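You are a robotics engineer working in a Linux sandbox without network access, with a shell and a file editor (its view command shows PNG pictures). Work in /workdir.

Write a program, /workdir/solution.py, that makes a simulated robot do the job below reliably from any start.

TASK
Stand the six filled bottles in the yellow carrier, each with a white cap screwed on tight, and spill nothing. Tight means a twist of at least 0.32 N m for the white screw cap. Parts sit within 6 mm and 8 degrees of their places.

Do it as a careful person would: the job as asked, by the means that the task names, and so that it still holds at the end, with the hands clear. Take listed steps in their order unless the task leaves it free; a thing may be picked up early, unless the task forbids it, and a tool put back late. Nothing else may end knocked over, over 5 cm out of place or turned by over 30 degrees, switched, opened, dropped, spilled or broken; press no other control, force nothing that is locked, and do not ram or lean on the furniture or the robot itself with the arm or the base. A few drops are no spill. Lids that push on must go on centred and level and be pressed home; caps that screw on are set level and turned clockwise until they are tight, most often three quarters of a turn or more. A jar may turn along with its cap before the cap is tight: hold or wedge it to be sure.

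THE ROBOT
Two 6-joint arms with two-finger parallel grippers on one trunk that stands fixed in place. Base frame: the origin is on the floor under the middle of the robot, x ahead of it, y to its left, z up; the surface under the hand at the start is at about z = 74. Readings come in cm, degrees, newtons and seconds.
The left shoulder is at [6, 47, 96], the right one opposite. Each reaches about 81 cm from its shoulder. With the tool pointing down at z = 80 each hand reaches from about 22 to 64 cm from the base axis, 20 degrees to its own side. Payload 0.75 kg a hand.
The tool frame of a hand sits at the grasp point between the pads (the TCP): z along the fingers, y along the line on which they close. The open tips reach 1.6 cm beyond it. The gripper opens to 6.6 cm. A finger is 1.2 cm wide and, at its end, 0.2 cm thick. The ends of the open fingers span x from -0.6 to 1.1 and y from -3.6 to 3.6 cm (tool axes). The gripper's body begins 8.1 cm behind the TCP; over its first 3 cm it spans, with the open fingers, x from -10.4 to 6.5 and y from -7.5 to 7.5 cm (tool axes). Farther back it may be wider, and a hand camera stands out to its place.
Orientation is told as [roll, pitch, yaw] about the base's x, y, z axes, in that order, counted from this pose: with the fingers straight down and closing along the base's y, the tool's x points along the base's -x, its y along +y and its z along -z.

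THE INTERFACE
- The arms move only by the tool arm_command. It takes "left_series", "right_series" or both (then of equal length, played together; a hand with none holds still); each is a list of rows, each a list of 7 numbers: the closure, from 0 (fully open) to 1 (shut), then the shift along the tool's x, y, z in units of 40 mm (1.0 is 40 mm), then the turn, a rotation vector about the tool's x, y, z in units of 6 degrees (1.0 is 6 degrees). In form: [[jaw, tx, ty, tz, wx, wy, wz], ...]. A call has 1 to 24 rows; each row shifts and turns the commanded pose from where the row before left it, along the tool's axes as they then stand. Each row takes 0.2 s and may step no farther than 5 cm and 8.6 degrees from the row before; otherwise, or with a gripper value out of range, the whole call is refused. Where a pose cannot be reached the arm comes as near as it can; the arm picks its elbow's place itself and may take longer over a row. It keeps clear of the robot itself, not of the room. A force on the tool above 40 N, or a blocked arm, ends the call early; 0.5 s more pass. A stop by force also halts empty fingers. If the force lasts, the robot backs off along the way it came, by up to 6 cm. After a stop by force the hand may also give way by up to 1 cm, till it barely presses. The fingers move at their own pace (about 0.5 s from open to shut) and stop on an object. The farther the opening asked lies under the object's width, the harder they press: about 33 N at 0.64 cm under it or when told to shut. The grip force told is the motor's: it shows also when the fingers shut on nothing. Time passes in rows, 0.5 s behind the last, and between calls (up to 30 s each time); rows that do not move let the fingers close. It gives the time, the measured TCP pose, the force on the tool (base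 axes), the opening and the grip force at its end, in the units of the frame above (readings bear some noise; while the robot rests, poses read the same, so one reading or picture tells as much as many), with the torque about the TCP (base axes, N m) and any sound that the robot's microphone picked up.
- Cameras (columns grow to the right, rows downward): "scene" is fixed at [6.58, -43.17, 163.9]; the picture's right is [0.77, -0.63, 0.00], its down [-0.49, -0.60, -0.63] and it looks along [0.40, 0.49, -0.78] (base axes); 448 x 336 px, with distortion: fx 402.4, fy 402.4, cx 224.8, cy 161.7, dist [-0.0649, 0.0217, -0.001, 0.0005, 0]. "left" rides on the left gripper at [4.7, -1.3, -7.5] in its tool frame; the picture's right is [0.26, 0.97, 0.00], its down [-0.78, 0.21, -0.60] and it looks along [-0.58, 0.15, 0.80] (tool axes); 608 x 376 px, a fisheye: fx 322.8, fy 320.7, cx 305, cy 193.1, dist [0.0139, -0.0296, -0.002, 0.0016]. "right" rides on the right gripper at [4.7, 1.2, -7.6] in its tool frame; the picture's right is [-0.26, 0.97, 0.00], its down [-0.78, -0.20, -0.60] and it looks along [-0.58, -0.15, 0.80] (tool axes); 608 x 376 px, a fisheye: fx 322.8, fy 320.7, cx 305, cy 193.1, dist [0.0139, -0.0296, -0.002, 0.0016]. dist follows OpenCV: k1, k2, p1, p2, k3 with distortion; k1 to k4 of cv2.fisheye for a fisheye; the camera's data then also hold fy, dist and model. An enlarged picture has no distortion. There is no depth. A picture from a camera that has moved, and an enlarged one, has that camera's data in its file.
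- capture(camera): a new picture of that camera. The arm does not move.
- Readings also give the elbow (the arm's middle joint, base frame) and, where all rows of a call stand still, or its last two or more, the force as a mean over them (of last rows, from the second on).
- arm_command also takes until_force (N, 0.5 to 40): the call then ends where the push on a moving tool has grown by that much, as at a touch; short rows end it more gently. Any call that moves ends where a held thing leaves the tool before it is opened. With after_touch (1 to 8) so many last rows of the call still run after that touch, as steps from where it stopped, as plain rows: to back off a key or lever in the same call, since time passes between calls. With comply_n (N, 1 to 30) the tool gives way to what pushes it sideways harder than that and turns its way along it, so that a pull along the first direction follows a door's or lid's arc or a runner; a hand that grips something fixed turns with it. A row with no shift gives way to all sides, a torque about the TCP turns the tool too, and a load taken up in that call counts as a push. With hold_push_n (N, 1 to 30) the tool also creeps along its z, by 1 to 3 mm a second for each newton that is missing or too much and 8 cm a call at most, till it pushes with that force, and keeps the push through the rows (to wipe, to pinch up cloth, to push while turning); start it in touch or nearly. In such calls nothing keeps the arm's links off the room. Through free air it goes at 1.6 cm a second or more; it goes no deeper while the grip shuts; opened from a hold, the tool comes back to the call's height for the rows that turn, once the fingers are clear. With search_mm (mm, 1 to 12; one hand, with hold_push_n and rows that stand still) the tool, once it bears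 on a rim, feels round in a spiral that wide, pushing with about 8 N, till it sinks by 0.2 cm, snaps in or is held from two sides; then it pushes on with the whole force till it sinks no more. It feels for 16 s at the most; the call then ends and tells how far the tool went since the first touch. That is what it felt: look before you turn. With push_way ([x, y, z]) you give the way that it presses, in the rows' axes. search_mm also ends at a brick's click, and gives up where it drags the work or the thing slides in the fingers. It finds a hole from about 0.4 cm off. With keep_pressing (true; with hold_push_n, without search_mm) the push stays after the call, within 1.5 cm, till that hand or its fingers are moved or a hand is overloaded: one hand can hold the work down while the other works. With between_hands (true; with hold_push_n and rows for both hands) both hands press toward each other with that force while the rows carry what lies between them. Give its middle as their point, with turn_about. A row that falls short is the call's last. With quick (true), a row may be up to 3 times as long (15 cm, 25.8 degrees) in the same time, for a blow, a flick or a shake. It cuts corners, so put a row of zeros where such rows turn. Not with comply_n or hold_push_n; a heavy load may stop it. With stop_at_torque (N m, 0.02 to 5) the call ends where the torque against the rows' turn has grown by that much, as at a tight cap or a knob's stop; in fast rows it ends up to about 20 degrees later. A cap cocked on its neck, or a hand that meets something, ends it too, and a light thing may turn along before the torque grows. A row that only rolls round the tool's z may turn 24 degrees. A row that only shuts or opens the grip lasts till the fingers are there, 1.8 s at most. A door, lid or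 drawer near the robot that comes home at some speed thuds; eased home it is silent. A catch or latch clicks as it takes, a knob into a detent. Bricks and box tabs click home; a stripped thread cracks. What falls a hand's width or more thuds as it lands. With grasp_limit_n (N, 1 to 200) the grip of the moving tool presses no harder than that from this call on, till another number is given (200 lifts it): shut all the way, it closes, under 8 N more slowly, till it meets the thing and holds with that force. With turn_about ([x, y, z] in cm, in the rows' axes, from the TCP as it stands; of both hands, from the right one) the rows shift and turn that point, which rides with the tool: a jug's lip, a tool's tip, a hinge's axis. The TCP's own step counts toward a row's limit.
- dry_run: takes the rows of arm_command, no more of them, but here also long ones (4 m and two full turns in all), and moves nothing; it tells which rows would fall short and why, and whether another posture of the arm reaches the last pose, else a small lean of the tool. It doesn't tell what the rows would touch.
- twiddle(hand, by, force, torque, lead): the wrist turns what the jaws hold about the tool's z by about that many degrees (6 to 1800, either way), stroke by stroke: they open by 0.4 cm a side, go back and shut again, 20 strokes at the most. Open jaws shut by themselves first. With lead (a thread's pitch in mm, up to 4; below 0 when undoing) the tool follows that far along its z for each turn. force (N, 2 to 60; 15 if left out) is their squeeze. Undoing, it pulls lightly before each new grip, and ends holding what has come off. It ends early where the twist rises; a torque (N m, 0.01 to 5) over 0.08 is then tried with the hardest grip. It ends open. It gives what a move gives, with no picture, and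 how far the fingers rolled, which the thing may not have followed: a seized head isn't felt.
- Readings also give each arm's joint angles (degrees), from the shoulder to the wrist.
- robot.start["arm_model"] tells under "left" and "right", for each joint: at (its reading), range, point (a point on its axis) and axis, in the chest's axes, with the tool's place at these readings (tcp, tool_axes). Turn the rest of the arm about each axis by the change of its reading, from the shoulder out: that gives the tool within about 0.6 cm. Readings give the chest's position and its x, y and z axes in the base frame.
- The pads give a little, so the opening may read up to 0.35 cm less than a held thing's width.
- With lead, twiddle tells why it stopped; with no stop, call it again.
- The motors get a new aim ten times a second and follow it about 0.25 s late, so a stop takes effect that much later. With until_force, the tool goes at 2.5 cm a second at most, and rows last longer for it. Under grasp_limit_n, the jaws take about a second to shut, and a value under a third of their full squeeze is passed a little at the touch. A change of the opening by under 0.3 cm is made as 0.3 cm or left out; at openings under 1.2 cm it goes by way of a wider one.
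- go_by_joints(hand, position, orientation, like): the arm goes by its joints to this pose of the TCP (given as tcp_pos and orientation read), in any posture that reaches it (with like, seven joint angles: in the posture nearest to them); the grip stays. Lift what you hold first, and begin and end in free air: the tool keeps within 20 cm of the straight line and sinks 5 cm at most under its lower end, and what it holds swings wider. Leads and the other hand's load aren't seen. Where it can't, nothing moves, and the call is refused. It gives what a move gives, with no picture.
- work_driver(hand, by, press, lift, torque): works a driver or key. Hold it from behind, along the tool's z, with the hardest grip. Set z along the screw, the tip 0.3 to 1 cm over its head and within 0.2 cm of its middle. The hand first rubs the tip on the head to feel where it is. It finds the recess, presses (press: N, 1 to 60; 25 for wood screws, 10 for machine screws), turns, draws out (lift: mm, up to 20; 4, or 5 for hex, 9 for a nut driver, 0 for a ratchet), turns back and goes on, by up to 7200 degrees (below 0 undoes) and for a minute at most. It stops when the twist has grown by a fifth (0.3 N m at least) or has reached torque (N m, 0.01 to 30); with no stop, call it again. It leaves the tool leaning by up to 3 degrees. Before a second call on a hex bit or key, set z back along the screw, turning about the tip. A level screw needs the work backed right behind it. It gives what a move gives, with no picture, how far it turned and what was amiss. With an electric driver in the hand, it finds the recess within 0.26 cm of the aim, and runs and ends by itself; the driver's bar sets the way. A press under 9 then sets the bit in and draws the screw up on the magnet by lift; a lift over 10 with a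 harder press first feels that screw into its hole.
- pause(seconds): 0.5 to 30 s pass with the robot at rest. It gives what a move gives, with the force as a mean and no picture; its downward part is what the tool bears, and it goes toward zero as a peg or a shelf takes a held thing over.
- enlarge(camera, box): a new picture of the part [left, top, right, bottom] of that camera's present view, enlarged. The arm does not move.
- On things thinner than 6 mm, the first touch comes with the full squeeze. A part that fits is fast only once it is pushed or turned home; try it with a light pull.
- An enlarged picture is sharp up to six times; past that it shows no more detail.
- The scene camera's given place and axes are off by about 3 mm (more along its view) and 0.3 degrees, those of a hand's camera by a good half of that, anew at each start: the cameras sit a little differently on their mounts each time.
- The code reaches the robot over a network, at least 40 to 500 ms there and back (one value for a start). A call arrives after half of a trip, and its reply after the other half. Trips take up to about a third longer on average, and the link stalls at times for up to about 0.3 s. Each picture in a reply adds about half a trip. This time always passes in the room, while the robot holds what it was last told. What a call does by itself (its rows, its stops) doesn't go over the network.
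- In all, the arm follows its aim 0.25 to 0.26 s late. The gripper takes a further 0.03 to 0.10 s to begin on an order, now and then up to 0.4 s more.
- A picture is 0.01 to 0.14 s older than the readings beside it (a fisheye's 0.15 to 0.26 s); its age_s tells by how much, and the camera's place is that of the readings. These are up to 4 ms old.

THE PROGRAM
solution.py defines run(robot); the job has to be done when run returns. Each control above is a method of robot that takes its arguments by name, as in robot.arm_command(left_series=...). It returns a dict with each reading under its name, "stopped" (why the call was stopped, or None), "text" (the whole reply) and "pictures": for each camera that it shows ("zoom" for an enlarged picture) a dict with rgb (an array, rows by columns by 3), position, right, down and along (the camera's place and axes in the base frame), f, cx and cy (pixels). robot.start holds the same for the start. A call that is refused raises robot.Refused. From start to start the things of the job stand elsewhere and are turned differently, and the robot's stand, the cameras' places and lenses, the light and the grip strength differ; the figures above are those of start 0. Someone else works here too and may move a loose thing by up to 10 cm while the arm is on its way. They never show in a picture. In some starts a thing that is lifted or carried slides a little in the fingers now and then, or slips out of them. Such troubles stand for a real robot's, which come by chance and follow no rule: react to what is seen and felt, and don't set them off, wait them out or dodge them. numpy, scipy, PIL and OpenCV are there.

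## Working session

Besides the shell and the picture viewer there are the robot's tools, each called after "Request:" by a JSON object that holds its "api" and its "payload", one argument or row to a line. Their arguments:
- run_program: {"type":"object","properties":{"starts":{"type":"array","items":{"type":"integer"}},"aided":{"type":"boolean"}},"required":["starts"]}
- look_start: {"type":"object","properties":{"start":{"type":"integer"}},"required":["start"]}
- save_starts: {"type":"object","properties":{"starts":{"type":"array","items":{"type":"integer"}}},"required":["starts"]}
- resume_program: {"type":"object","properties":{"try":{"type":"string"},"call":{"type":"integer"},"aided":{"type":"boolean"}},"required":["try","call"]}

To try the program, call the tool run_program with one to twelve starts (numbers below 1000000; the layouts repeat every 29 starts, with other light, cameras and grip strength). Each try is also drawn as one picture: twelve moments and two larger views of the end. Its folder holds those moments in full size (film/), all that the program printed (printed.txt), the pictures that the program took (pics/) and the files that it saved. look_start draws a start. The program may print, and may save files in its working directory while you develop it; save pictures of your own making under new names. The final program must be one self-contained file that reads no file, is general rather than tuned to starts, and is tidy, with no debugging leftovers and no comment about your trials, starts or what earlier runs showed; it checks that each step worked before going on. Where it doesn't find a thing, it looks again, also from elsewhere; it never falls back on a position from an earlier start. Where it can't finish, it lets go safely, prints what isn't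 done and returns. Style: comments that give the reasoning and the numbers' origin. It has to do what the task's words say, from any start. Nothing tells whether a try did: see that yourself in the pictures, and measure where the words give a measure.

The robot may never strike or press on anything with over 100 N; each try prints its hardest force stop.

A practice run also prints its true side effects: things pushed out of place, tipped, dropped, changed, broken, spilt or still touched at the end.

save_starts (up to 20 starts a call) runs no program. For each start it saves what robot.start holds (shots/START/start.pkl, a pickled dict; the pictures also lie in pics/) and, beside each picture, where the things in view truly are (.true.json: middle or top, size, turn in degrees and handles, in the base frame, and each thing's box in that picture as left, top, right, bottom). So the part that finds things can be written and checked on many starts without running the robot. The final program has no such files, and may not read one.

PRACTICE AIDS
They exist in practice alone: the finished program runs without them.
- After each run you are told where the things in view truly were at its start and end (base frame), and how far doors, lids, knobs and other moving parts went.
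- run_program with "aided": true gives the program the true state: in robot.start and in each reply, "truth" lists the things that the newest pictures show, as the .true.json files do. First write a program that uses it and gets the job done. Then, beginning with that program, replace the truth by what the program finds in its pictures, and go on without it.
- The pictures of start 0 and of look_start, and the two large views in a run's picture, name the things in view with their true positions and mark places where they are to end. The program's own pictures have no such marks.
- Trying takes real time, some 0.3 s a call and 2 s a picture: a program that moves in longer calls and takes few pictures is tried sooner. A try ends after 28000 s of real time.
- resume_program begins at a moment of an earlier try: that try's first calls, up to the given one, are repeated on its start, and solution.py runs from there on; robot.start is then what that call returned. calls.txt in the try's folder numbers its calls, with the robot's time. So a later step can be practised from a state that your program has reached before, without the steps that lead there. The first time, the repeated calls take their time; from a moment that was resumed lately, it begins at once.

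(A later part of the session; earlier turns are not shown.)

View /workdir/dev/m0.png

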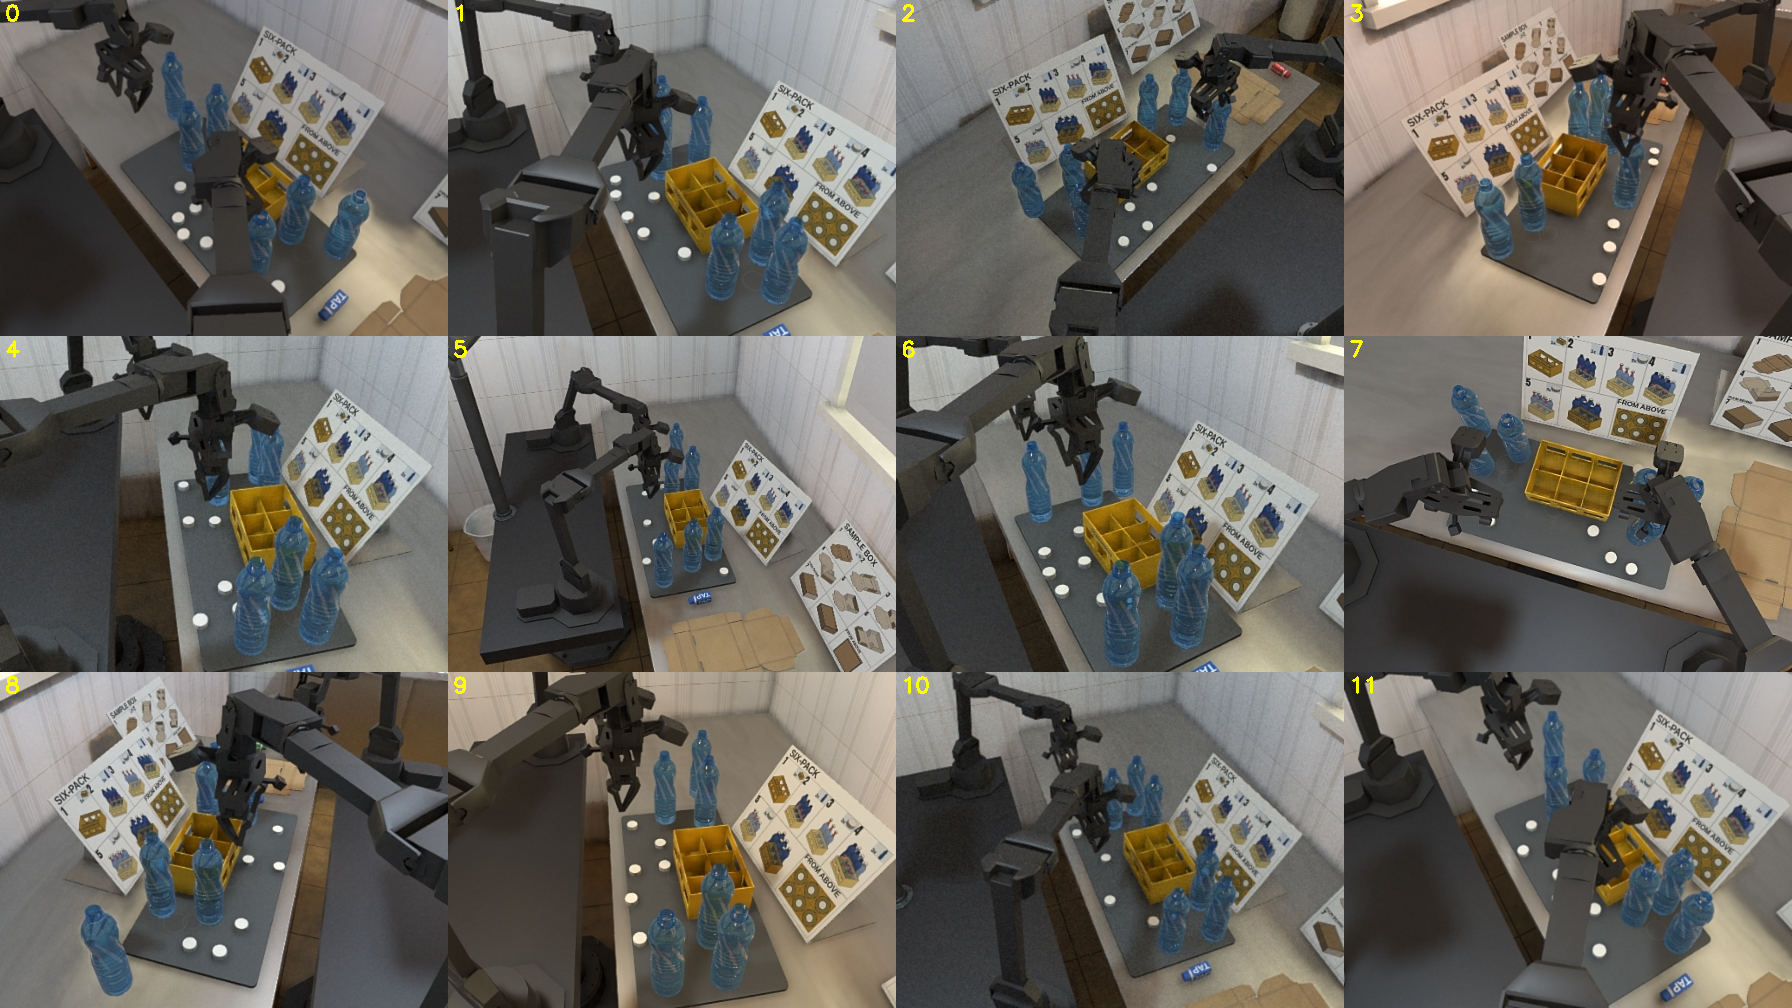

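View /workdir/dev/m1.png

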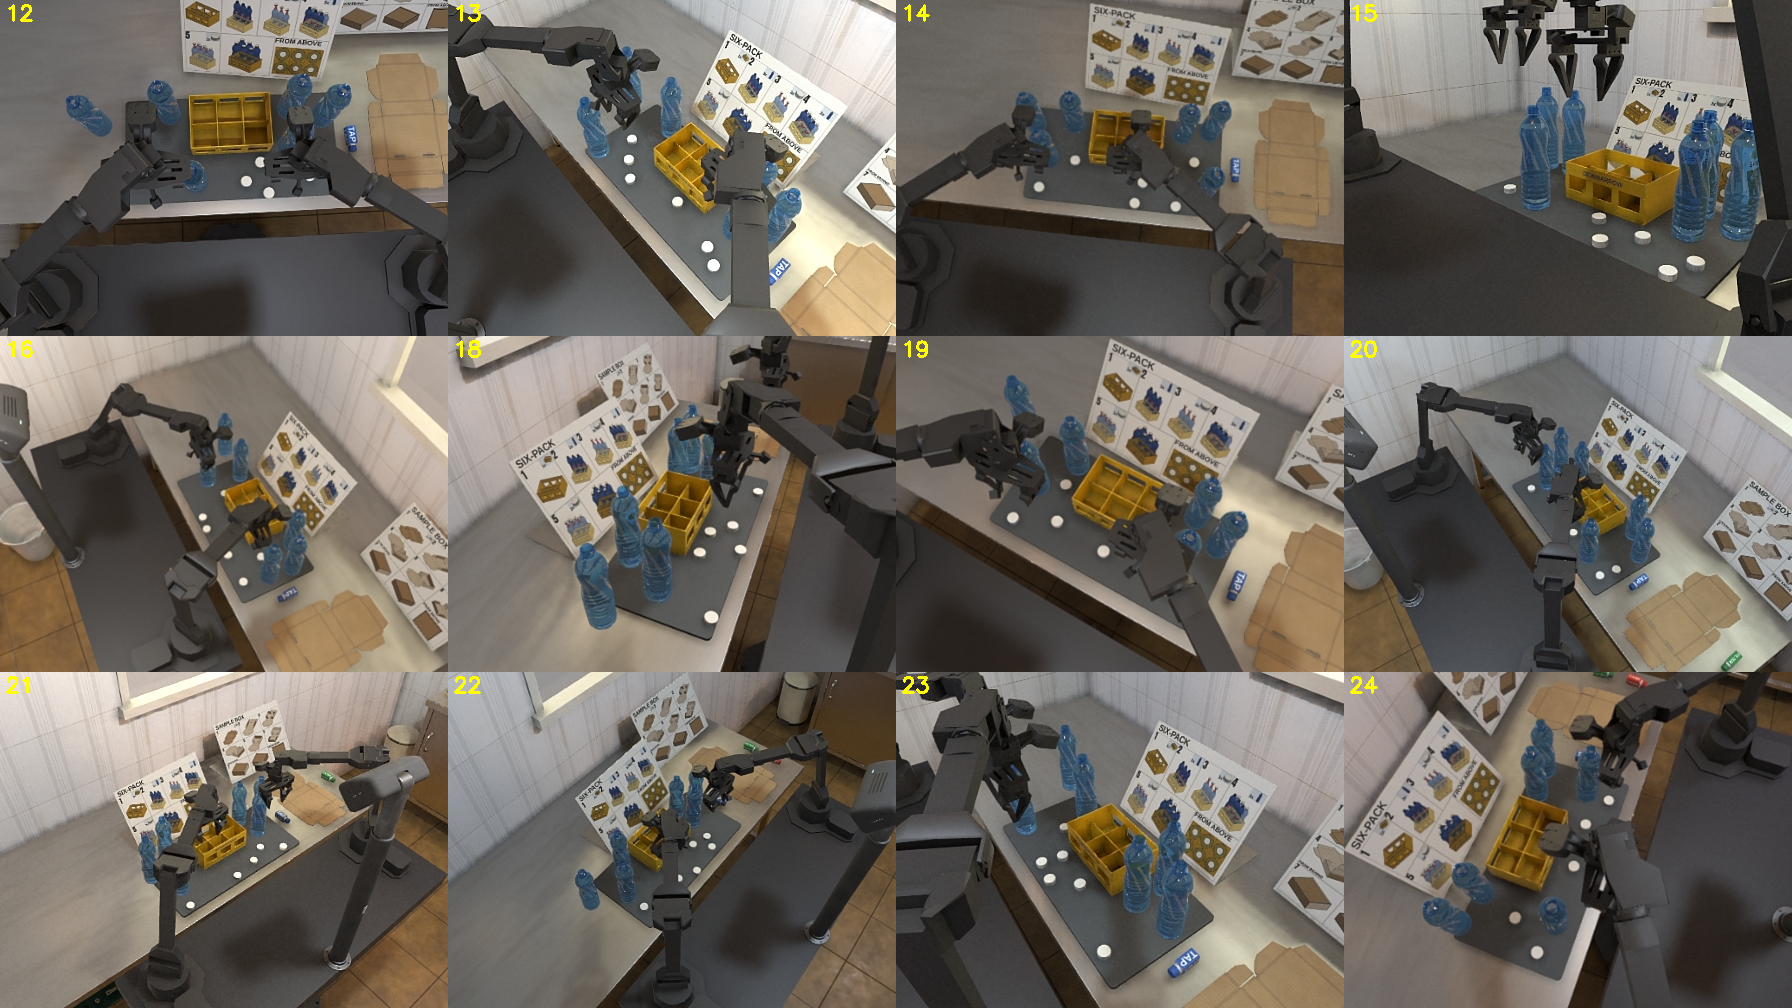

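```bash
cd /workdir; ls; ls dev
```

```text
dev
pics
shots
start0
m0.png
m1.png
m2.png
mont.py
```

```bash
cd /workdir; cat > solution.py <<'E'
import numpy as np, cv2
def run(robot):
    def sv(n,r):
        for k,p in r['pictures'].items():
            cv2.imwrite(f'{n}_{k}.png',p['rgb'][:,:,::-1])
            print(n,k,{a:b for a,b in p.items() if a!='rgb'},p['rgb'].shape)
    sv('a',robot.enlarge(camera='scene',box=[260,65,448,200]))
    sv('b',robot.enlarge(camera='scene',box=[160,60,260,215]))
    sv('c',robot.enlarge(camera='scene',box=[175,75,235,135]))
    sv('d',robot.enlarge(camera='scene',box=[215,140,340,230]))
    sv('e',robot.enlarge(camera='scene',box=[240,205,310,255]))
    sv('f',robot.enlarge(camera='scene',box=[130,0,290,110]))
    sv('g',robot.enlarge(camera='left',box=[200,100,400,300]))
    r=robot.capture(camera='right'); print(r['text']); print(r.keys())
    r=robot.dry_run(right_series=[[0,-5,0,0,0,0,0],[0,-5,0,0,0,0,0],[0,-5,0,0,0,0,0]]); print(r)
    r=robot.arm_command(right_series=[[0,0,0,-1,0,0,0]]); print(r['text']); print(r.keys(), r['pictures'].keys())
    print([a for a in dir(robot)])
E
```

```text
(no output)
```

Request:
{"api": "run_program", "payload": {
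  "starts": [15]
}}

```text
start 15: the program ran to its end; ended at 6 s after 10 calls; force stops 0; side effects: none; picture: runs/003_start15/film.png
truly, at the start (base frame, cm): filled bottle middle [55.3, 21.6, 86.7], turned 3.0 degrees; filled bottle middle [54.3, 31.0, 86.7], turned -66.0 degrees; filled bottle middle [33.7, 13.4, 86.7], turned -117.0 degrees; filled bottle middle [54.6, -16.5, 86.7], turned -90.0 degrees; filled bottle middle [51.6, -26.0, 86.7], turned -90.0 degrees; filled bottle middle [44.6, -19.0, 86.7], turned -90.0 degrees; white screw cap middle [35.1, 24.8, 75.7], turned -118.0 degrees; white screw cap middle [30.6, -8.1, 75.7], turned 155.0 degrees; white screw cap middle [37.2, -13.3, 75.7], turned 34.0 degrees; white screw cap middle [37.8, -1.9, 75.7], turned -15.0 degrees; white screw cap middle [35.7, -25.2, 75.7], turned 61.0 degrees; white screw cap middle [30.0, -23.1, 75.7], turned -8.0 degrees; grey work board middle [44.1, 1.0, 74.5], turned -90.0 degrees; bottle carrier middle [49.6, 1.0, 79.6], turned -90.0 degrees; blue water sample middle [44.6, -34.5, 75.4], turned -178.0 degrees
truly, at the end (base frame, cm): filled bottle middle [55.3, 21.6, 86.7], turned 3.0 degrees; filled bottle middle [54.3, 31.0, 86.7], turned -66.0 degrees; filled bottle middle [33.7, 13.4, 86.7], turned -117.0 degrees; filled bottle middle [54.6, -16.5, 86.7], turned -90.0 degrees; filled bottle middle [51.6, -26.0, 86.7], turned -90.0 degrees; filled bottle middle [44.6, -19.0, 86.7], turned -90.0 degrees; white screw cap middle [35.1, 24.8, 75.7], turned -118.0 degrees; white screw cap middle [30.6, -8.1, 75.7], turned 155.0 degrees; white screw cap middle [37.2, -13.3, 75.7], turned 34.0 degrees; white screw cap middle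 [37.8, -1.9, 75.7], turned -15.0 degrees; white screw cap middle [35.7, -25.2, 75.7], turned 61.0 degrees; white screw cap middle [30.0, -23.1, 75.7], turned -8.0 degrees; bottle carrier middle [49.6, 1.0, 79.6], turned -90.0 degrees; grey work board middle [44.1, 1.0, 74.5], turned -90.0 degrees
 114.42]), 'right': array([ 0.6912, -0.7226,  0.    ]), 'down': array([-0.2283, -0.2184, -0.9488]), 'along': array([ 0.6856,  0.6558, -0.3159]), 'f': 1111.2, 'cx': 265.7, 'cy': 464.4, 'age_s': 0.038} (333, 448, 3)
g zoom {'position': array([ 26.64,  15.14, 116.09]), 'right': array([-0.2534,  0.9673,  0.0116]), 'down': array([0.7819, 0.1978, 0.5911]), 'along': array([ 0.5695,  0.1589, -0.8065]), 'f': 909.1, 'cx': 319.8, 'cy': 281.3, 'age_s': 0.213} (608, 608, 3)
taken
dict_keys(['stopped', 'text', 'taken', 'pictures'])
{'stopped': None, 'text': 'right hand would fall short: row 1, 2, 3 (row 1: the arm is stretched; short by 8.5 cm and 0.0 degrees; no clear posture reaches the last pose from here)', 'right hand would fall short': 'row 1, 2, 3 (row 1: the arm is stretched; short by 8.5 cm and 0.0 degrees; no clear posture reaches the last pose from here)', 'pictures': {}}
clock: 5.4
left_tcp_pos: [31.31, 16.4, 108.53]
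left_orientation: [0.5, 0.6, -0.1]
left_force: [-0.7, 0.4, -0.1]
left_torque: [-0.02, 0.02, 0.01]
left_finger_gap: 6.6
left_grasp_force: 0.0
left_joint angles: [50.4, 8.3, 0.0, 74.7, 0.1, 97.8, 50.2]
left_elbow: [12.49, 39.12, 124.8]
right_tcp_pos: [28.16, -5.82, 108.5]
right_orientation: [-0.6, 0.4, 0.2]
right_force: [-2.1, -3.2, -1.6]
right_torque: [0.04, -0.04, 0.01]
right_finger_gap: 6.6
right_grasp_force: 0.0
right_joint angles: [61.7, 24.9, 0.0, 50.0, 0.1, 105.8, 61.5]
right_elbow: [14.6, -31.09, 120.7]
right joints allow a turn about the tool's z of: [110.0, -230.0]
chest position: [-0.0, 0.01, 96.0]
chest axes: [[1.0, 0.0, 0.0], [0.0, 1.0, 0.0], [0.0, 0.0, 1.0]]
dict_keys(['stopped', 'text', 'clock', 'left_tcp_pos', 'left_orientation', 'left_force', 'left_torque', 'left_finger_gap', 'left_grasp_force', 'left_joint angles', 'left_elbow', 'right_tcp_pos', 'right_orientation', 'right_force', 'right_torque', 'right_finger_gap', 'right_grasp_force', 'right_joint angles', 'right_elbow', "right joints allow a turn about the tool's z of", 'chest position', 'chest axes', 'pictures']) dict_keys([])
['Refused', '__class__', '__delattr__', '__dict__', '__dir__', '__doc__', '__eq__', '__firstlineno__', '__format__', '__ge__', '__getattr__', '__getattribute__', '__getstate__', '__gt__', '__hash__', '__init__', '__init_subclass__', '__le__', '__lt__', '__module__', '__ne__', '__new__', '__reduce__', '__reduce_ex__', '__repr__', '__setattr__', '__sizeof__', '__static_attributes__', '__str__', '__subclasshook__', '__weakref__', '_answer', '_n', 'start']
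```

```bash
cd /workdir; ls -R runs/003_start15; cat runs/003_start15/calls.txt; python3 - <<'E'
import cv2,numpy as np,glob
ims=[cv2.imread(p) for p in sorted(glob.glob('runs/003_start15/[a-g]_zoom.png'))]
print([i.shape for i in ims])
W=np.zeros((1250,1800,3),np.uint8)
x=y=0
for i in ims:
    if x+i.shape[1]>1800: x=0;y+=470
    W[y:y+i.shape[0],x:x+i.shape[1]]=i; x+=i.shape[1]
cv2.imwrite('dev/a.png',W)
E
```

```text
runs/003_start15:
a_zoom.png
b_zoom.png
c_zoom.png
calls.txt
d_zoom.png
e_zoom.png
f_zoom.png
film
film.png
g_zoom.png
pics
printed.txt
solution.py

runs/003_start15/film:
00_0s.png
01_0s.png
02_0s.png
03_5s.png
04_5s.png
05_5s.png
06_5s.png
07_5s.png
08_5s.png
09_6s.png
10_6s.png
11_6s.png

runs/003_start15/pics:
000_left.json
000_left.png
000_right.json
000_right.png
000_scene.json
000_scene.png
001_zoom.json
001_zoom.png
002_zoom.json
002_zoom.png
003_zoom.json
003_zoom.png
004_zoom.json
004_zoom.png
005_zoom.json
005_zoom.png
006_zoom.json
006_zoom.png
007_zoom.json
007_zoom.png
008_right.json
008_right.png
1 0.2 s enlarge
2 0.7 s enlarge
3 1.3 s enlarge
4 1.8 s enlarge
5 2.3 s enlarge
6 2.8 s enlarge
7 3.3 s enlarge
8 3.9 s capture
9 4.4 s dry_run
10 5.4 s arm_command
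[(333, 448, 3), (333, 448, 3), (333, 448, 3), (333, 448, 3), (333, 448, 3), (333, 448, 3), (608, 608, 3)]
```

View /workdir/dev/a.png

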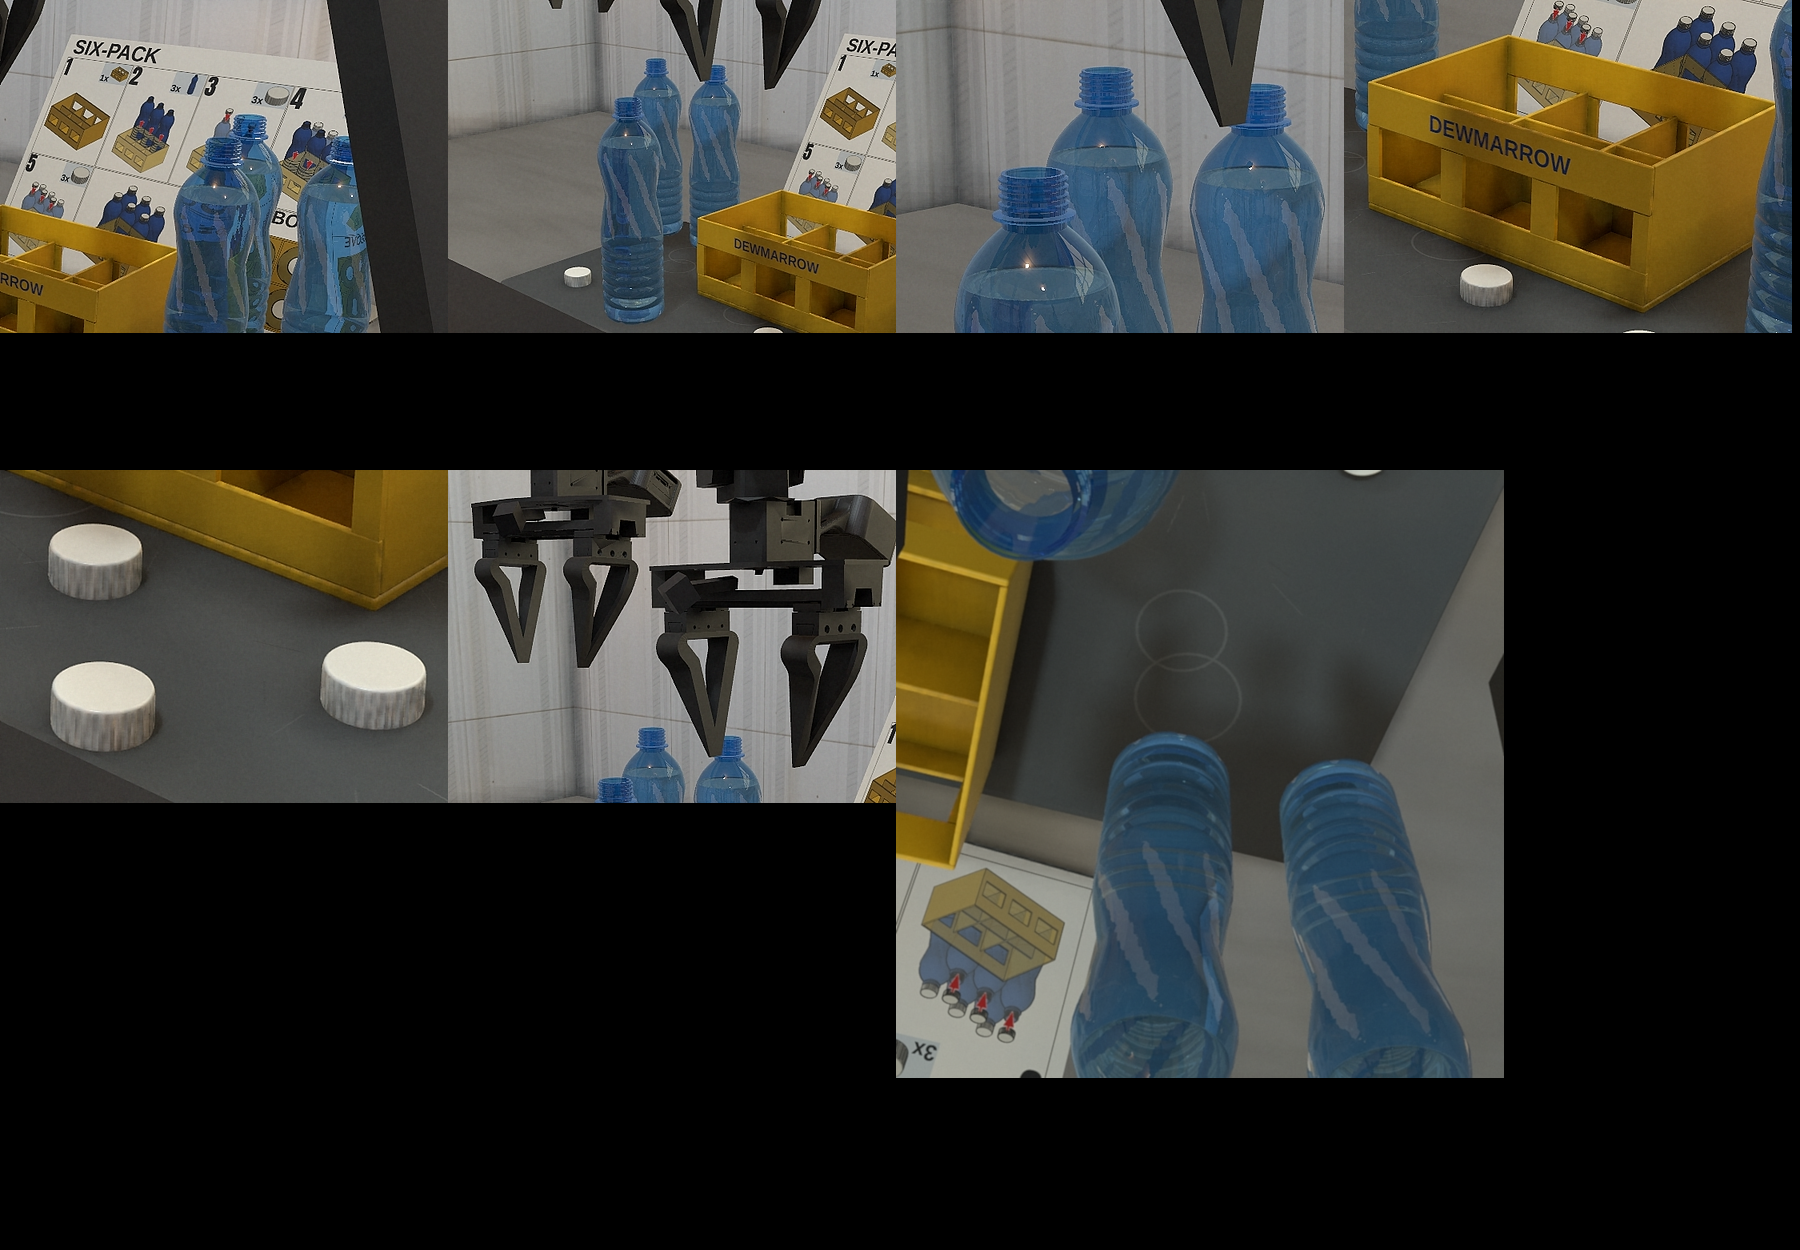

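```bash
cd /workdir; cat > dev/k0.py <<'E'
import pickle,numpy as np,json,glob,os
from scipy.spatial.transform import Rotation as Rot
np.set_printoptions(precision=3,suppress=True,linewidth=160)
for s in (0,1,5):
  d=pickle.load(open(f'shots/{s}/start.pkl','rb'))
  for h in ('left','right'):
    m=d['arm_model'][h]
    P=np.array(m['point']);A=np.array(m['axis']);t=np.array(m['tcp']);R=np.array(m['tool_axes']).T
    for i in range(7):
        if not A[i].any(): continue
        Q=Rot.from_rotvec(A[i]/np.linalg.norm(A[i])*np.radians(-m['at'][i])).as_matrix()
        P[i+1:]=(P[i+1:]-P[i])@Q.T+P[i]; A[i+1:]=A[i+1:]@Q.T; t=Q@(t-P[i])+P[i]; R=Q@R
    print(h,'\n',np.hstack([P,A]),t,'\n',R)
    p=d['pictures'][h]
    Rt=np.array(m['tool_axes']).T
    print('cam in tool',Rt.T@(p['position']-np.array(d[h+'_tcp_pos'])),[Rt.T@p[k] for k in ('right','down','along')],p['f'],p['fy'],p['cx'],p['cy'],p['dist'])
E
python3 dev/k0.py | head -60; cat shots/0/pics/000_left.true.json
```

```text
left 
 [[ 6.    47.    -4.8    0.     0.    -1.   ]
 [ 6.    47.     0.     0.     1.     0.   ]
 [ 6.    47.     0.     0.     0.     0.   ]
 [11.958 47.001 29.998  0.     1.     0.   ]
 [11.948 46.996 49.992  0.    -0.    -1.   ]
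 [11.948 47.005 59.991  0.     1.    -0.   ]
 [11.944 46.997 70.473  0.    -0.    -1.   ]] [11.929 47.002 79.964] 
 [[ 1.     0.001 -0.001]
 [-0.001  1.     0.   ]
 [ 0.001 -0.     1.   ]]
cam in tool [ 4.712 -1.212 -7.552] [array([ 0.257,  0.966, -0.   ]), array([-0.775,  0.206, -0.598]), array([-0.577,  0.154,  0.802])] 322.8 320.7 305.0 193.1 [ 0.014 -0.03  -0.002  0.002]
right 
 [[  6.    -47.     -4.81    0.      0.      1.   ]
 [  6.    -47.      0.      0.      1.      0.   ]
 [  6.    -47.      0.      0.      0.      0.   ]
 [ 11.95  -46.999  30.      0.      1.     -0.   ]
 [ 11.951 -47.002  50.006   0.     -0.      1.   ]
 [ 11.952 -47.     60.006   0.      1.      0.   ]
 [ 11.957 -47.003  70.478  -0.      0.      1.   ]] [ 11.946 -47.003  79.979] 
 [[ 1.    -0.001 -0.001]
 [ 0.001  1.     0.   ]
 [ 0.001  0.     1.   ]]
cam in tool [ 4.751  1.231 -7.52 ] [array([-0.255,  0.967, -0.   ]), array([-0.775, -0.204, -0.598]), array([-0.578, -0.152,  0.802])] 322.8 320.7 305.0 193.1 [ 0.014 -0.03  -0.002  0.002]
left 
 [[ 6.    47.    -4.8    0.     0.    -1.   ]
 [ 6.    47.     0.    -0.     1.     0.   ]
 [ 6.    47.     0.     0.     0.     0.   ]
 [11.957 46.995 29.998 -0.     1.    -0.   ]
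 [11.951 46.998 49.997  0.     0.    -1.   ]
 [11.953 46.995 60.    -0.     1.     0.   ]
 [11.956 47.    70.481  0.     0.    -1.   ]] [11.949 46.994 79.972] 
 [[ 1.     0.001 -0.001]
 [-0.001  1.    -0.   ]
 [ 0.001  0.     1.   ]]
cam in tool [ 4.74  -1.195 -7.547] [array([0.256, 0.967, 0.   ]), array([-0.776,  0.206, -0.596]), array([-0.577,  0.152,  0.803])] 322.8 320.7 305.0 193.1 [ 0.014 -0.03  -0.002  0.002]
right 
 [[  6.    -47.     -4.81    0.      0.      1.   ]
 [  6.    -47.      0.      0.      1.      0.   ]
 [  6.    -47.      0.      0.      0.      0.   ]
 [ 11.959 -46.999  29.999   0.      1.      0.   ]
 [ 11.962 -46.994  49.998   0.     -0.      1.   ]
 [ 11.958 -46.998  59.996   0.      1.      0.   ]
 [ 11.956 -46.997  70.468   0.     -0.      1.   ]] [ 11.944 -46.999  79.969] 
 [[ 1.    -0.001 -0.001]
 [ 0.001  1.    -0.   ]
 [ 0.001 -0.     1.   ]]
cam in tool [ 4.751  1.293 -7.498] [array([-0.256,  0.967,  0.001]), array([-0.776, -0.205, -0.596]), array([-0.576, -0.153,  0.803])] 322.8 320.7 305.0 193.1 [ 0.014 -0.03  -0.002  0.002]
left 
 [[ 6.    47.    -4.8    0.     0.    -1.   ]
 [ 6.    47.     0.    -0.     1.     0.   ]
 [ 6.    47.     0.     0.     0.     0.   ]
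 [11.96  47.003 29.999 -0.     1.     0.   ]
 [11.953 47.001 49.996  0.    -0.    -1.   ]
 [11.959 47.001 59.994 -0.     1.    -0.   ]
 [11.957 47.004 70.465 -0.    -0.    -1.   ]] [11.955 47.008 79.967] 
 [[ 1.     0.001 -0.001]
 [-0.001  1.     0.   ]
 [ 0.001 -0.     1.   ]]
cam in tool [ 4.679 -1.303 -7.522] [array([ 0.256,  0.967, -0.001]), array([-0.776,  0.205, -0.597]), array([-0.577,  0.154,  0.802])] 322.8 320.7 305.0 193.1 [ 0.014 -0.03  -0.002  0.002]
{"time_s": 0.0, "things": [{"name": "filled bottle", "centre": [54.6, 18.5, 86.7], "size": [6.5, 6.2, 23.4], "yaw": -90.0, "tilt": 0, "foot_top_z": [75.0, 98.4], "box": [217, 240, 277, 331]}, {"name": "filled bottle", "centre": [54.1, 38.6, 85.7], "size": [6.5, 6.2, 23.4], "yaw": -49.0, "tilt": 0, "foot_top_z": [74.0, 97.4], "box": [356, 207, 429, 347]}, {"name": "filled bottle", "centre": [45.3, 17.9, 86.7], "size": [6.5, 6.2, 23.4], "yaw": 104.0, "tilt": 0, "foot_top_z": [75.0, 98.4], "box": [226, 125, 295, 273]}, {"name": "filled bottle", "centre": [50.4, -15.6, 86.7], "size": [6.5, 6.2, 23.4], "yaw": -166.0, "tilt": 0, "foot_top_z": [75.0, 98.4], "box": [30, 109, 65, 136]}, {"name": "filled bottle", "centre": [56.2, -25.5, 86.7], "size": [6.5, 6.2, 23.4], "yaw": -45.0, "tilt": 0, "foot_top_z": [75.0, 98.4]}, {"name": "filled bottle", "centre": [37.8, -16.2, 86.7], "size": [6.5, 6.2, 23.4], "yaw": 70.0, "tilt": 0, "foot_top_z": [75.0, 98.4], "box": [-45, 11, 95, 127]}, {"name": "white screw cap", "centre": [29.5, 1.1, 75.7], "size": [3.2, 3.1, 1.4], "yaw": 98.0, "tilt": 0, "foot_top_z": [75.0, 76.3], "box": [163, -7, 194, 22]}, {"name": "white screw cap", "centre": [37.4, 13.5, 75.7], "size": [3.2, 3.1, 1.4], "yaw": -100.0, "tilt": 0, "foot_top_z": [75.0, 76.3], "box": [243, 72, 268, 98]}, {"name": "white screw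 cap", "centre": [36.5, 5.4, 75.7], "size": [3.2, 3.1, 1.4], "yaw": 70.0, "tilt": 0, "foot_top_z": [75.0, 76.3], "box": [184, 51, 212, 78]}, {"name": "white screw cap", "centre": [31.3, 5.8, 75.7], "size": [3.2, 3.1, 1.4], "yaw": -88.0, "tilt": 0, "foot_top_z": [75.0, 76.3], "box": [195, 14, 224, 41]}, {"name": "white screw cap", "centre": [38.1, -23.6, 75.7], "size": [3.2, 3.1, 1.4], "yaw": -163.0, "tilt": 0, "foot_top_z": [75.0, 76.3]}, {"name": "white screw cap", "centre": [32.5, -4.3, 75.7], "size": [3.2, 3.1, 1.4], "yaw": -128.0, "tilt": 0, "foot_top_z": [75.0, 76.3], "box": [123, 9, 154, 38]}, {"name": "grey work board", "centre": [44.1, 1.0, 74.5], "size": [62.0, 31.0, 1.0], "yaw": -90.0, "tilt": 0, "foot_top_z": [74.0, 75.0], "box": [-13, -70, 411, 237]}, {"name": "bottle carrier", "centre": [49.6, 1.0, 79.6], "size": [22.2, 14.9, 9.2], "yaw": -90.0, "tilt": 0, "foot_top_z": [75.0, 84.2], "box": [58, 67, 240, 238]}, {"name": "blue water sample", "centre": [44.7, -34.5, 75.4], "size": [7.5, 2.8, 2.8], "yaw": -178.0, "tilt": 0, "foot_top_z": [74.0, 76.8]}, {"name": "brown sample box left front ear", "centre": [35.9, -43.2, 74.1], "handles": [[33.8, -44.1, 74.1]], "moves": "turns", "axis": [0.0, 1.0, 0.0], "pivot": [38.6, -43.1, 74.1], "now": -0.0, "shut_open": [90.0, 0.0], "box": [-30, 7, 3, 58]}]}
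```

```bash
cd /workdir; cat > dev/lib0.py <<'E'
import numpy as np, cv2, pickle, json, glob, os
from scipy.spatial.transform import Rotation as Rot
from scipy.optimize import least_squares
np.set_printoptions(precision=3,suppress=True,linewidth=170)
class Cam:
    def __init__(s,p):
        s.rgb=p.get('rgb'); s.p=np.array(p['position'],float)
        U,_,V=np.linalg.svd(np.array([p['right'],p['down'],p['along']],float).T); s.R=U@V
        s.f=p['f']; s.fy=p.get('fy',p['f']); s.cx=p['cx']; s.cy=p['cy']; s.model=p.get('model'); s.dist=np.array(p.get('dist',[0]*5),float)
    def pc(s,X):
        X=np.asarray(X,float); x,y,z=X[...,0],X[...,1],X[...,2]
        if s.model=='fisheye':
            r=np.hypot(x,y)+1e-12; t=np.arctan2(r,z); k=s.dist; t2=t*t
            g=t*(1+t2*(k[0]+t2*(k[1]+t2*(k[2]+t2*k[3]))))/r; u,v=x*g,y*g
        else:
            u,v=x/z,y/z
            if s.model=='radial':
                k=s.dist; r2=u*u+v*v; g=1+r2*(k[0]+r2*(k[1]+r2*k[4]))
                u,v=u*g+2*k[2]*u*v+k[3]*(r2+2*u*u), v*g+k[2]*(r2+2*v*v)+2*k[3]*u*v
        return np.stack([s.f*u+s.cx,s.fy*v+s.cy],-1)
    def proj(s,X): return s.pc((np.asarray(X,float)-s.p)@s.R)
def loadpic(path):
    p=json.load(open(path[:-4]+'.json')); p['rgb']=cv2.imread(path)[:,:,::-1].copy(); return p
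def ring(c,r,z,n=48):
    a=np.linspace(0,2*np.pi,n,endpoint=False); return np.stack([c[0]+r*np.cos(a),c[1]+r*np.sin(a),z+0*a],1)
E
cat > dev/e0.py <<'E'
import sys; sys.path.insert(0,'dev')
from lib0 import *
for s in range(29):
  if s==17: continue
  d=pickle.load(open(f'shots/{s}/start.pkl','rb'))
  for h in ('scene','left','right'):
    c=Cam(d['pictures'][h]); T=json.load(open(f'shots/{s}/pics/000_{h}.true.json'))['things']
    H,W=c.rgb.shape[:2]
    caps=[t for t in T if t['name']=='white screw cap' and 'box' in t and t['box'][0]>0 and t['box'][1]>0 and t['box'][2]<W and t['box'][3]<H]
    if len(caps)<2: continue
    p0,R0=c.p.copy(),c.R.copy()
    def res(x):
        c.p=p0+x[:3]; c.R=Rot.from_rotvec(np.radians(x[3:])).as_matrix()@R0
        o=[]
        for t in caps:
            uv=c.proj(np.vstack([ring(t['centre'],1.58,75),ring(t['centre'],1.58,76.35)]))
            o+=list(np.r_[uv.min(0),uv.max(0)]-t['box'])
        return np.r_[o,x[:3]*0.3]
    r0=res(np.zeros(6))
    r=least_squares(res,np.zeros(6))
    print(s,h,len(caps),'raw',r0[:-3].reshape(-1,4).mean(0),'fit',r.x,round(r.fun.std(),2))
E
python3 dev/e0.py
```

```text
0 scene 6 raw [-0.743 -1.663 -0.495 -0.854] fit [-0.964 -1.339  0.341  0.857 -0.304 -0.315] 0.47
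0 left 4 raw [  1.498 -11.26   -0.562 -13.421] fit [-3.765  0.126 -0.723 -1.396 -2.126  3.242] 1.44
0 right 4 raw [15.062 -1.774 11.213 -5.488] fit [-3.616  0.782 -1.401  0.923 -7.079  1.447] 1.99
1 scene 6 raw [2.283 1.358 2.526 1.975] fit [-0.49  -0.555 -0.827  0.134 -0.633 -0.139] 0.34
1 left 3 raw [ 1.688 -7.279 -0.789 -8.852] fit [-2.214  0.059 -0.089 -0.166 -1.854  0.436] 1.84
1 right 5 raw [ -0.621 -11.589  -3.815 -14.883] fit [-3.113 -0.916 -0.926  1.228 -2.794  0.97 ] 2.19
2 scene 6 raw [-1.542  2.152 -1.471  2.432] fit [-0.603 -0.088 -0.095  0.415 -0.239  0.033] 0.29
2 left 3 raw [ -8.153  -1.156 -10.501  -3.461] fit [-1.518  0.835 -1.287 -3.169 -2.451 -0.413] 1.33
2 right 5 raw [-16.639  -2.704 -19.065  -5.152] fit [ 1.031  0.042  0.33  -3.327  2.437  0.649] 1.96
3 scene 5 raw [-1.152 -2.08  -1.258 -1.36 ] fit [ 0.023 -0.486  0.342  0.155 -0.189  0.187] 0.42
3 left 4 raw [-17.73   -0.076 -17.656   1.715] fit [ 3.709 -0.221 -0.336 -3.056  4.516  2.146] 2.17
3 right 3 raw [ 6.534  0.903  4.968 -1.305] fit [-3.117  0.917 -0.888 -1.366 -5.355  3.332] 1.07
4 scene 6 raw [ 0.882 -0.357  3.11   0.509] fit [ 3.09   0.643  8.344 -3.427  2.155  0.309] 1.62
4 left 5 raw [ 8.793  2.802  5.287 -1.285] fit [-0.09  -0.57  -0.367  3.282 -2.396 -3.411] 2.16
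4 right 4 raw [  5.59  -12.908   4.921 -13.68 ] fit [-1.506 -0.276 -0.051  1.841 -0.083  0.28 ] 0.99
5 scene 5 raw [0.022 1.682 1.131 1.911] fit [-2.49  -0.516 -0.261 -0.083 -0.706 -0.484] 0.65
5 left 4 raw [ -2.877  -9.604  -6.028 -12.817] fit [-1.611  0.103  0.182 -1.148 -0.79  -0.621] 2.86
5 right 4 raw [4.414 4.173 0.524 0.267] fit [-0.326 -0.038  0.062  0.493 -0.621 -0.672] 2.37
6 scene 6 raw [-0.432 -0.119  0.879  0.332] fit [-1.061  0.019  3.443 -1.483 -0.312 -0.111] 0.82
6 left 3 raw [ 6.536  6.256  1.047 -0.311] fit [-1.291  0.867 -2.267 -0.732 -4.693 -2.034] 3.13
6 right 3 raw [13.919  9.498 11.034  7.543] fit [-1.955  1.003 -0.858  1.263 -4.144 -2.254] 1.24
7 scene 5 raw [-1.47  -0.163  0.044  1.624] fit [ 3.625 -2.555  1.717  1.565  2.266 -0.437] 1.19
7 left 4 raw [  7.213  -9.083   4.853 -11.808] fit [ 0.154 -0.95   0.685  1.147  3.07   2.819] 2.1
8 scene 6 raw [ 0.879 -0.969  0.926 -0.331] fit [-0.956  0.433 -0.087 -0.254 -0.751 -0.2  ] 0.35
8 left 4 raw [-1.819 -1.36  -2.963 -2.125] fit [-1.246 -0.67  -0.299  0.407 -1.538 -0.125] 1.31
8 right 6 raw [14.583  1.915 11.876  0.112] fit [-1.651  0.951 -0.099  1.964 -2.076 -2.393] 1.6
9 scene 6 raw [ 1.215 -0.266  1.286  0.263] fit [ 0.614  0.477  0.95  -0.589  0.347 -0.124] 0.37
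9 left 5 raw [ 1.494  7.19  -1.564  3.899] fit [-1.085 -0.241 -0.524  0.841 -3.202 -1.172] 2.57
9 right 6 raw [ -2.07  -13.     -3.75  -13.353] fit [-2.412 -0.665 -0.154 -0.284 -1.553  3.716] 1.68
10 scene 4 raw [-0.086  1.005  0.137  1.749] fit [-0.658 -0.399 -0.513 -0.073 -0.69   0.464] 0.38
10 left 4 raw [12.524  2.875  9.3   -0.113] fit [ 0.082 -0.448 -0.264  2.065  0.339  1.859] 2.35
10 right 6 raw [ 0.656  2.115 -1.538 -0.743] fit [ 0.166 -0.064 -0.103 -1.156 -0.539  2.744] 2.14
11 scene 5 raw [-0.45   1.49   1.406  2.095] fit [-1.326 -0.925 -1.664  0.522 -0.997  0.101] 1.61
11 left 2 raw [16.558 30.571 12.872 27.271] fit [ -1.048 -12.323   0.105  17.754  -6.406   3.542] 2.04
11 right 5 raw [14.443 -8.181 12.459 -9.91 ] fit [-1.392  0.203  0.125  1.444 -1.524  3.621] 1.54
12 scene 3 raw [1.722 0.682 2.595 0.977] fit [ 0.034 -0.239  1.071  0.118  0.033 -2.058] 0.5
12 left 3 raw [ 8.805 15.054  6.449 13.259] fit [-1.074 -1.815 -1.17   3.984 -4.187  1.249] 1.2
12 right 3 raw [11.076  0.779  8.842 -1.292] fit [-0.771  1.745 -0.894 -1.574 -2.145  0.586] 0.85
13 scene 6 raw [-0.208 -1.612  0.077 -0.792] fit [-0.478  0.619  0.857 -0.367 -0.283 -0.068] 0.37
13 left 5 raw [2.25  5.941 0.229 3.641] fit [-0.312 -0.234 -0.444  1.296 -1.738 -2.23 ] 2.02
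13 right 2 raw [4.989 4.337 3.088 2.694] fit [-2.344  1.554  0.225 -1.779 -4.229 -1.679] 1.33
14 scene 6 raw [1.701 0.36  1.764 0.864] fit [ 0.202 -0.86   0.212  0.122  0.158  0.001] 0.4
14 left 3 raw [ -3.034 -11.767  -2.733 -13.193] fit [ 0.417 -1.827  1.537  2.447  2.815 -1.902] 1.77
14 right 4 raw [-22.761   8.005 -24.088   6.09 ] fit [ 0.128 -0.47  -0.586 -4.134 -0.194  0.571] 1.06
15 scene 6 raw [1.935 1.768 2.219 2.285] fit [-0.96   0.158 -0.125 -0.344 -0.327 -0.619] 0.29
15 left 4 raw [ 2.406 -1.6   -2.048 -6.496] fit [-1.832 -0.041 -0.612 -0.779 -0.829  2.293] 2.61
15 right 6 raw [-3.513  3.102 -3.71   3.848] fit [ 0.585  0.182  0.396 -0.757  0.483 -0.817] 0.84
16 scene 6 raw [-1.592 -1.305 -0.942 -1.102] fit [-0.664  1.525  1.94  -0.534 -0.026 -0.054] 0.53
16 left 2 raw [ 5.239  1.191  2.068 -2.297] fit [-1.535 -1.693  0.397  3.395 -2.243 -0.208] 1.99
16 right 3 raw [20.041 -3.756 19.62  -1.252] fit [ 6.051 -0.201  1.411  5.322 12.015 -8.016] 1.3
18 scene 6 raw [-0.315 -1.145 -0.139 -0.774] fit [ 0.11   0.059  0.797  0.183 -0.115 -0.178] 0.3
18 left 4 raw [7.27  4.265 3.893 1.34 ] fit [-1.005 -0.887 -0.353  2.674 -2.281 -0.944] 1.72
18 right 4 raw [-13.667  -3.304 -15.704  -6.187] fit [-1.42   0.783  0.128 -4.064 -1.512  1.466] 1.52
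19 scene 4 raw [-0.011 -1.562  0.357 -1.344] fit [-0.462  0.773  1.269 -0.477 -0.257 -0.181] 0.42
19 left 5 raw [ -0.534 -25.703  -2.141 -26.705] fit [-0.182  0.308  0.817 -2.712  5.466  3.128] 1.76
19 right 3 raw [ -9.174  10.962 -14.169   6.091] fit [-3.115  0.581 -1.231 -3.931 -7.813  2.344] 2.61
20 scene 4 raw [ 2.102 -0.08   2.795 -0.236] fit [-0.056  0.103  0.138 -0.121 -0.161 -0.339] 0.35
20 left 3 raw [10.367  2.618  7.782 -0.346] fit [-1.656 -0.608 -0.622  1.736 -2.546  2.869] 2.02
20 right 6 raw [ 7.722 -4.968  6.25  -6.916] fit [-1.524  0.523  0.348  2.996  0.346 -5.962] 1.84
21 scene 5 raw [0.753 0.142 0.492 0.41 ] fit [-0.109 -0.183  0.004  0.143 -0.073 -0.205] 0.25
21 left 2 raw [-3.942  4.268 -9.833 -0.967] fit [-3.617 -6.554  0.556  6.855 -6.223  1.132] 2.58
21 right 2 raw [11.131 -3.663  9.863 -4.26 ] fit [-1.174 -1.324 -0.425  4.402 -1.924 -1.545] 0.41
22 scene 6 raw [-2.574  0.381 -1.96   0.766] fit [-0.103  1.14   0.591  0.078 -0.253 -0.19 ] 0.73
22 left 5 raw [-16.398 -10.156 -19.167 -13.073] fit [-1.439 -0.004  0.127 -2.638 -1.001 -2.898] 2.0
22 right 2 raw [-3.863 11.662 -4.558 12.352] fit [ 1.11   0.121  0.325 -1.179  0.007 -1.026] 0.44
23 scene 6 raw [-1.321  0.73  -0.112  1.009] fit [-0.531  0.751  1.926 -1.036  0.237 -0.303] 0.64
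23 left 5 raw [ 3.787 17.673  1.761 15.786] fit [-1.783 -0.265 -1.768  0.693 -5.951  1.635] 1.03
23 right 5 raw [ 24.099 -12.825  24.252 -12.632] fit [-0.745 -0.037  0.363  4.098  0.542  2.38 ] 0.37
24 scene 5 raw [-0.208 -1.411  0.068 -0.801] fit [-0.243 -0.097  0.461 -0.01  -0.256 -0.247] 0.37
24 left 5 raw [ -6.263 -13.195  -7.864 -15.351] fit [-0.955 -0.158  0.011 -1.538  1.372 -0.157] 1.38
24 right 4 raw [-0.86  11.998 -3.506  9.306] fit [-1.518  0.978 -0.571 -0.959 -3.67  -4.11 ] 1.74
25 scene 6 raw [-3.19   1.909 -2.785  2.074] fit [-0.454  0.021 -0.767  0.195  0.196  0.089] 0.34
25 left 3 raw [ 7.755 12.64   6.339 11.458] fit [-1.723  0.18  -1.619  1.038 -5.03   0.995] 0.64
25 right 5 raw [-6.101  1.908 -5.545  2.796] fit [-3.701 -0.391 -2.01  -1.011 -6.042  0.775] 1.95
26 scene 6 raw [ 2.67  -3.181  2.912 -2.794] fit [-0.17   0.208  0.969 -0.149 -0.412 -0.269] 0.35
26 left 2 raw [-1.699 -4.183 -2.408 -4.769] fit [-0.72   0.955 -0.414 -2.014 -0.456 -0.083] 0.32
26 right 4 raw [ -8.266  17.472 -14.718  10.197] fit [ 0.046  0.779 -0.629 -4.23  -2.722  1.777] 3.53
27 scene 6 raw [ 1.941 -0.345  2.38   0.19 ] fit [ 0.562  0.071  0.394 -0.405  0.251 -0.036] 0.43
27 left 4 raw [9.859 1.961 8.724 2.023] fit [-0.012  0.637 -0.527  0.24  -0.125  2.063] 0.39
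27 right 4 raw [-1.182 -0.036 -3.926  0.468] fit [-3.465 -1.295 -1.637  0.767 -6.076  0.42 ] 2.78
28 scene 6 raw [-0.983 -1.461 -0.765 -1.452] fit [-0.066  1.252  0.071 -0.301 -0.131 -0.155] 0.34
28 left 6 raw [-10.323  -6.141 -14.169  -9.14 ] fit [-2.363  0.35  -0.656 -2.539 -2.97  -1.819] 2.94
28 right 4 raw [-3.806  3.769 -7.056  0.606] fit [-2.05   0.209 -0.383 -1.197 -3.396 -0.886] 2.41
```

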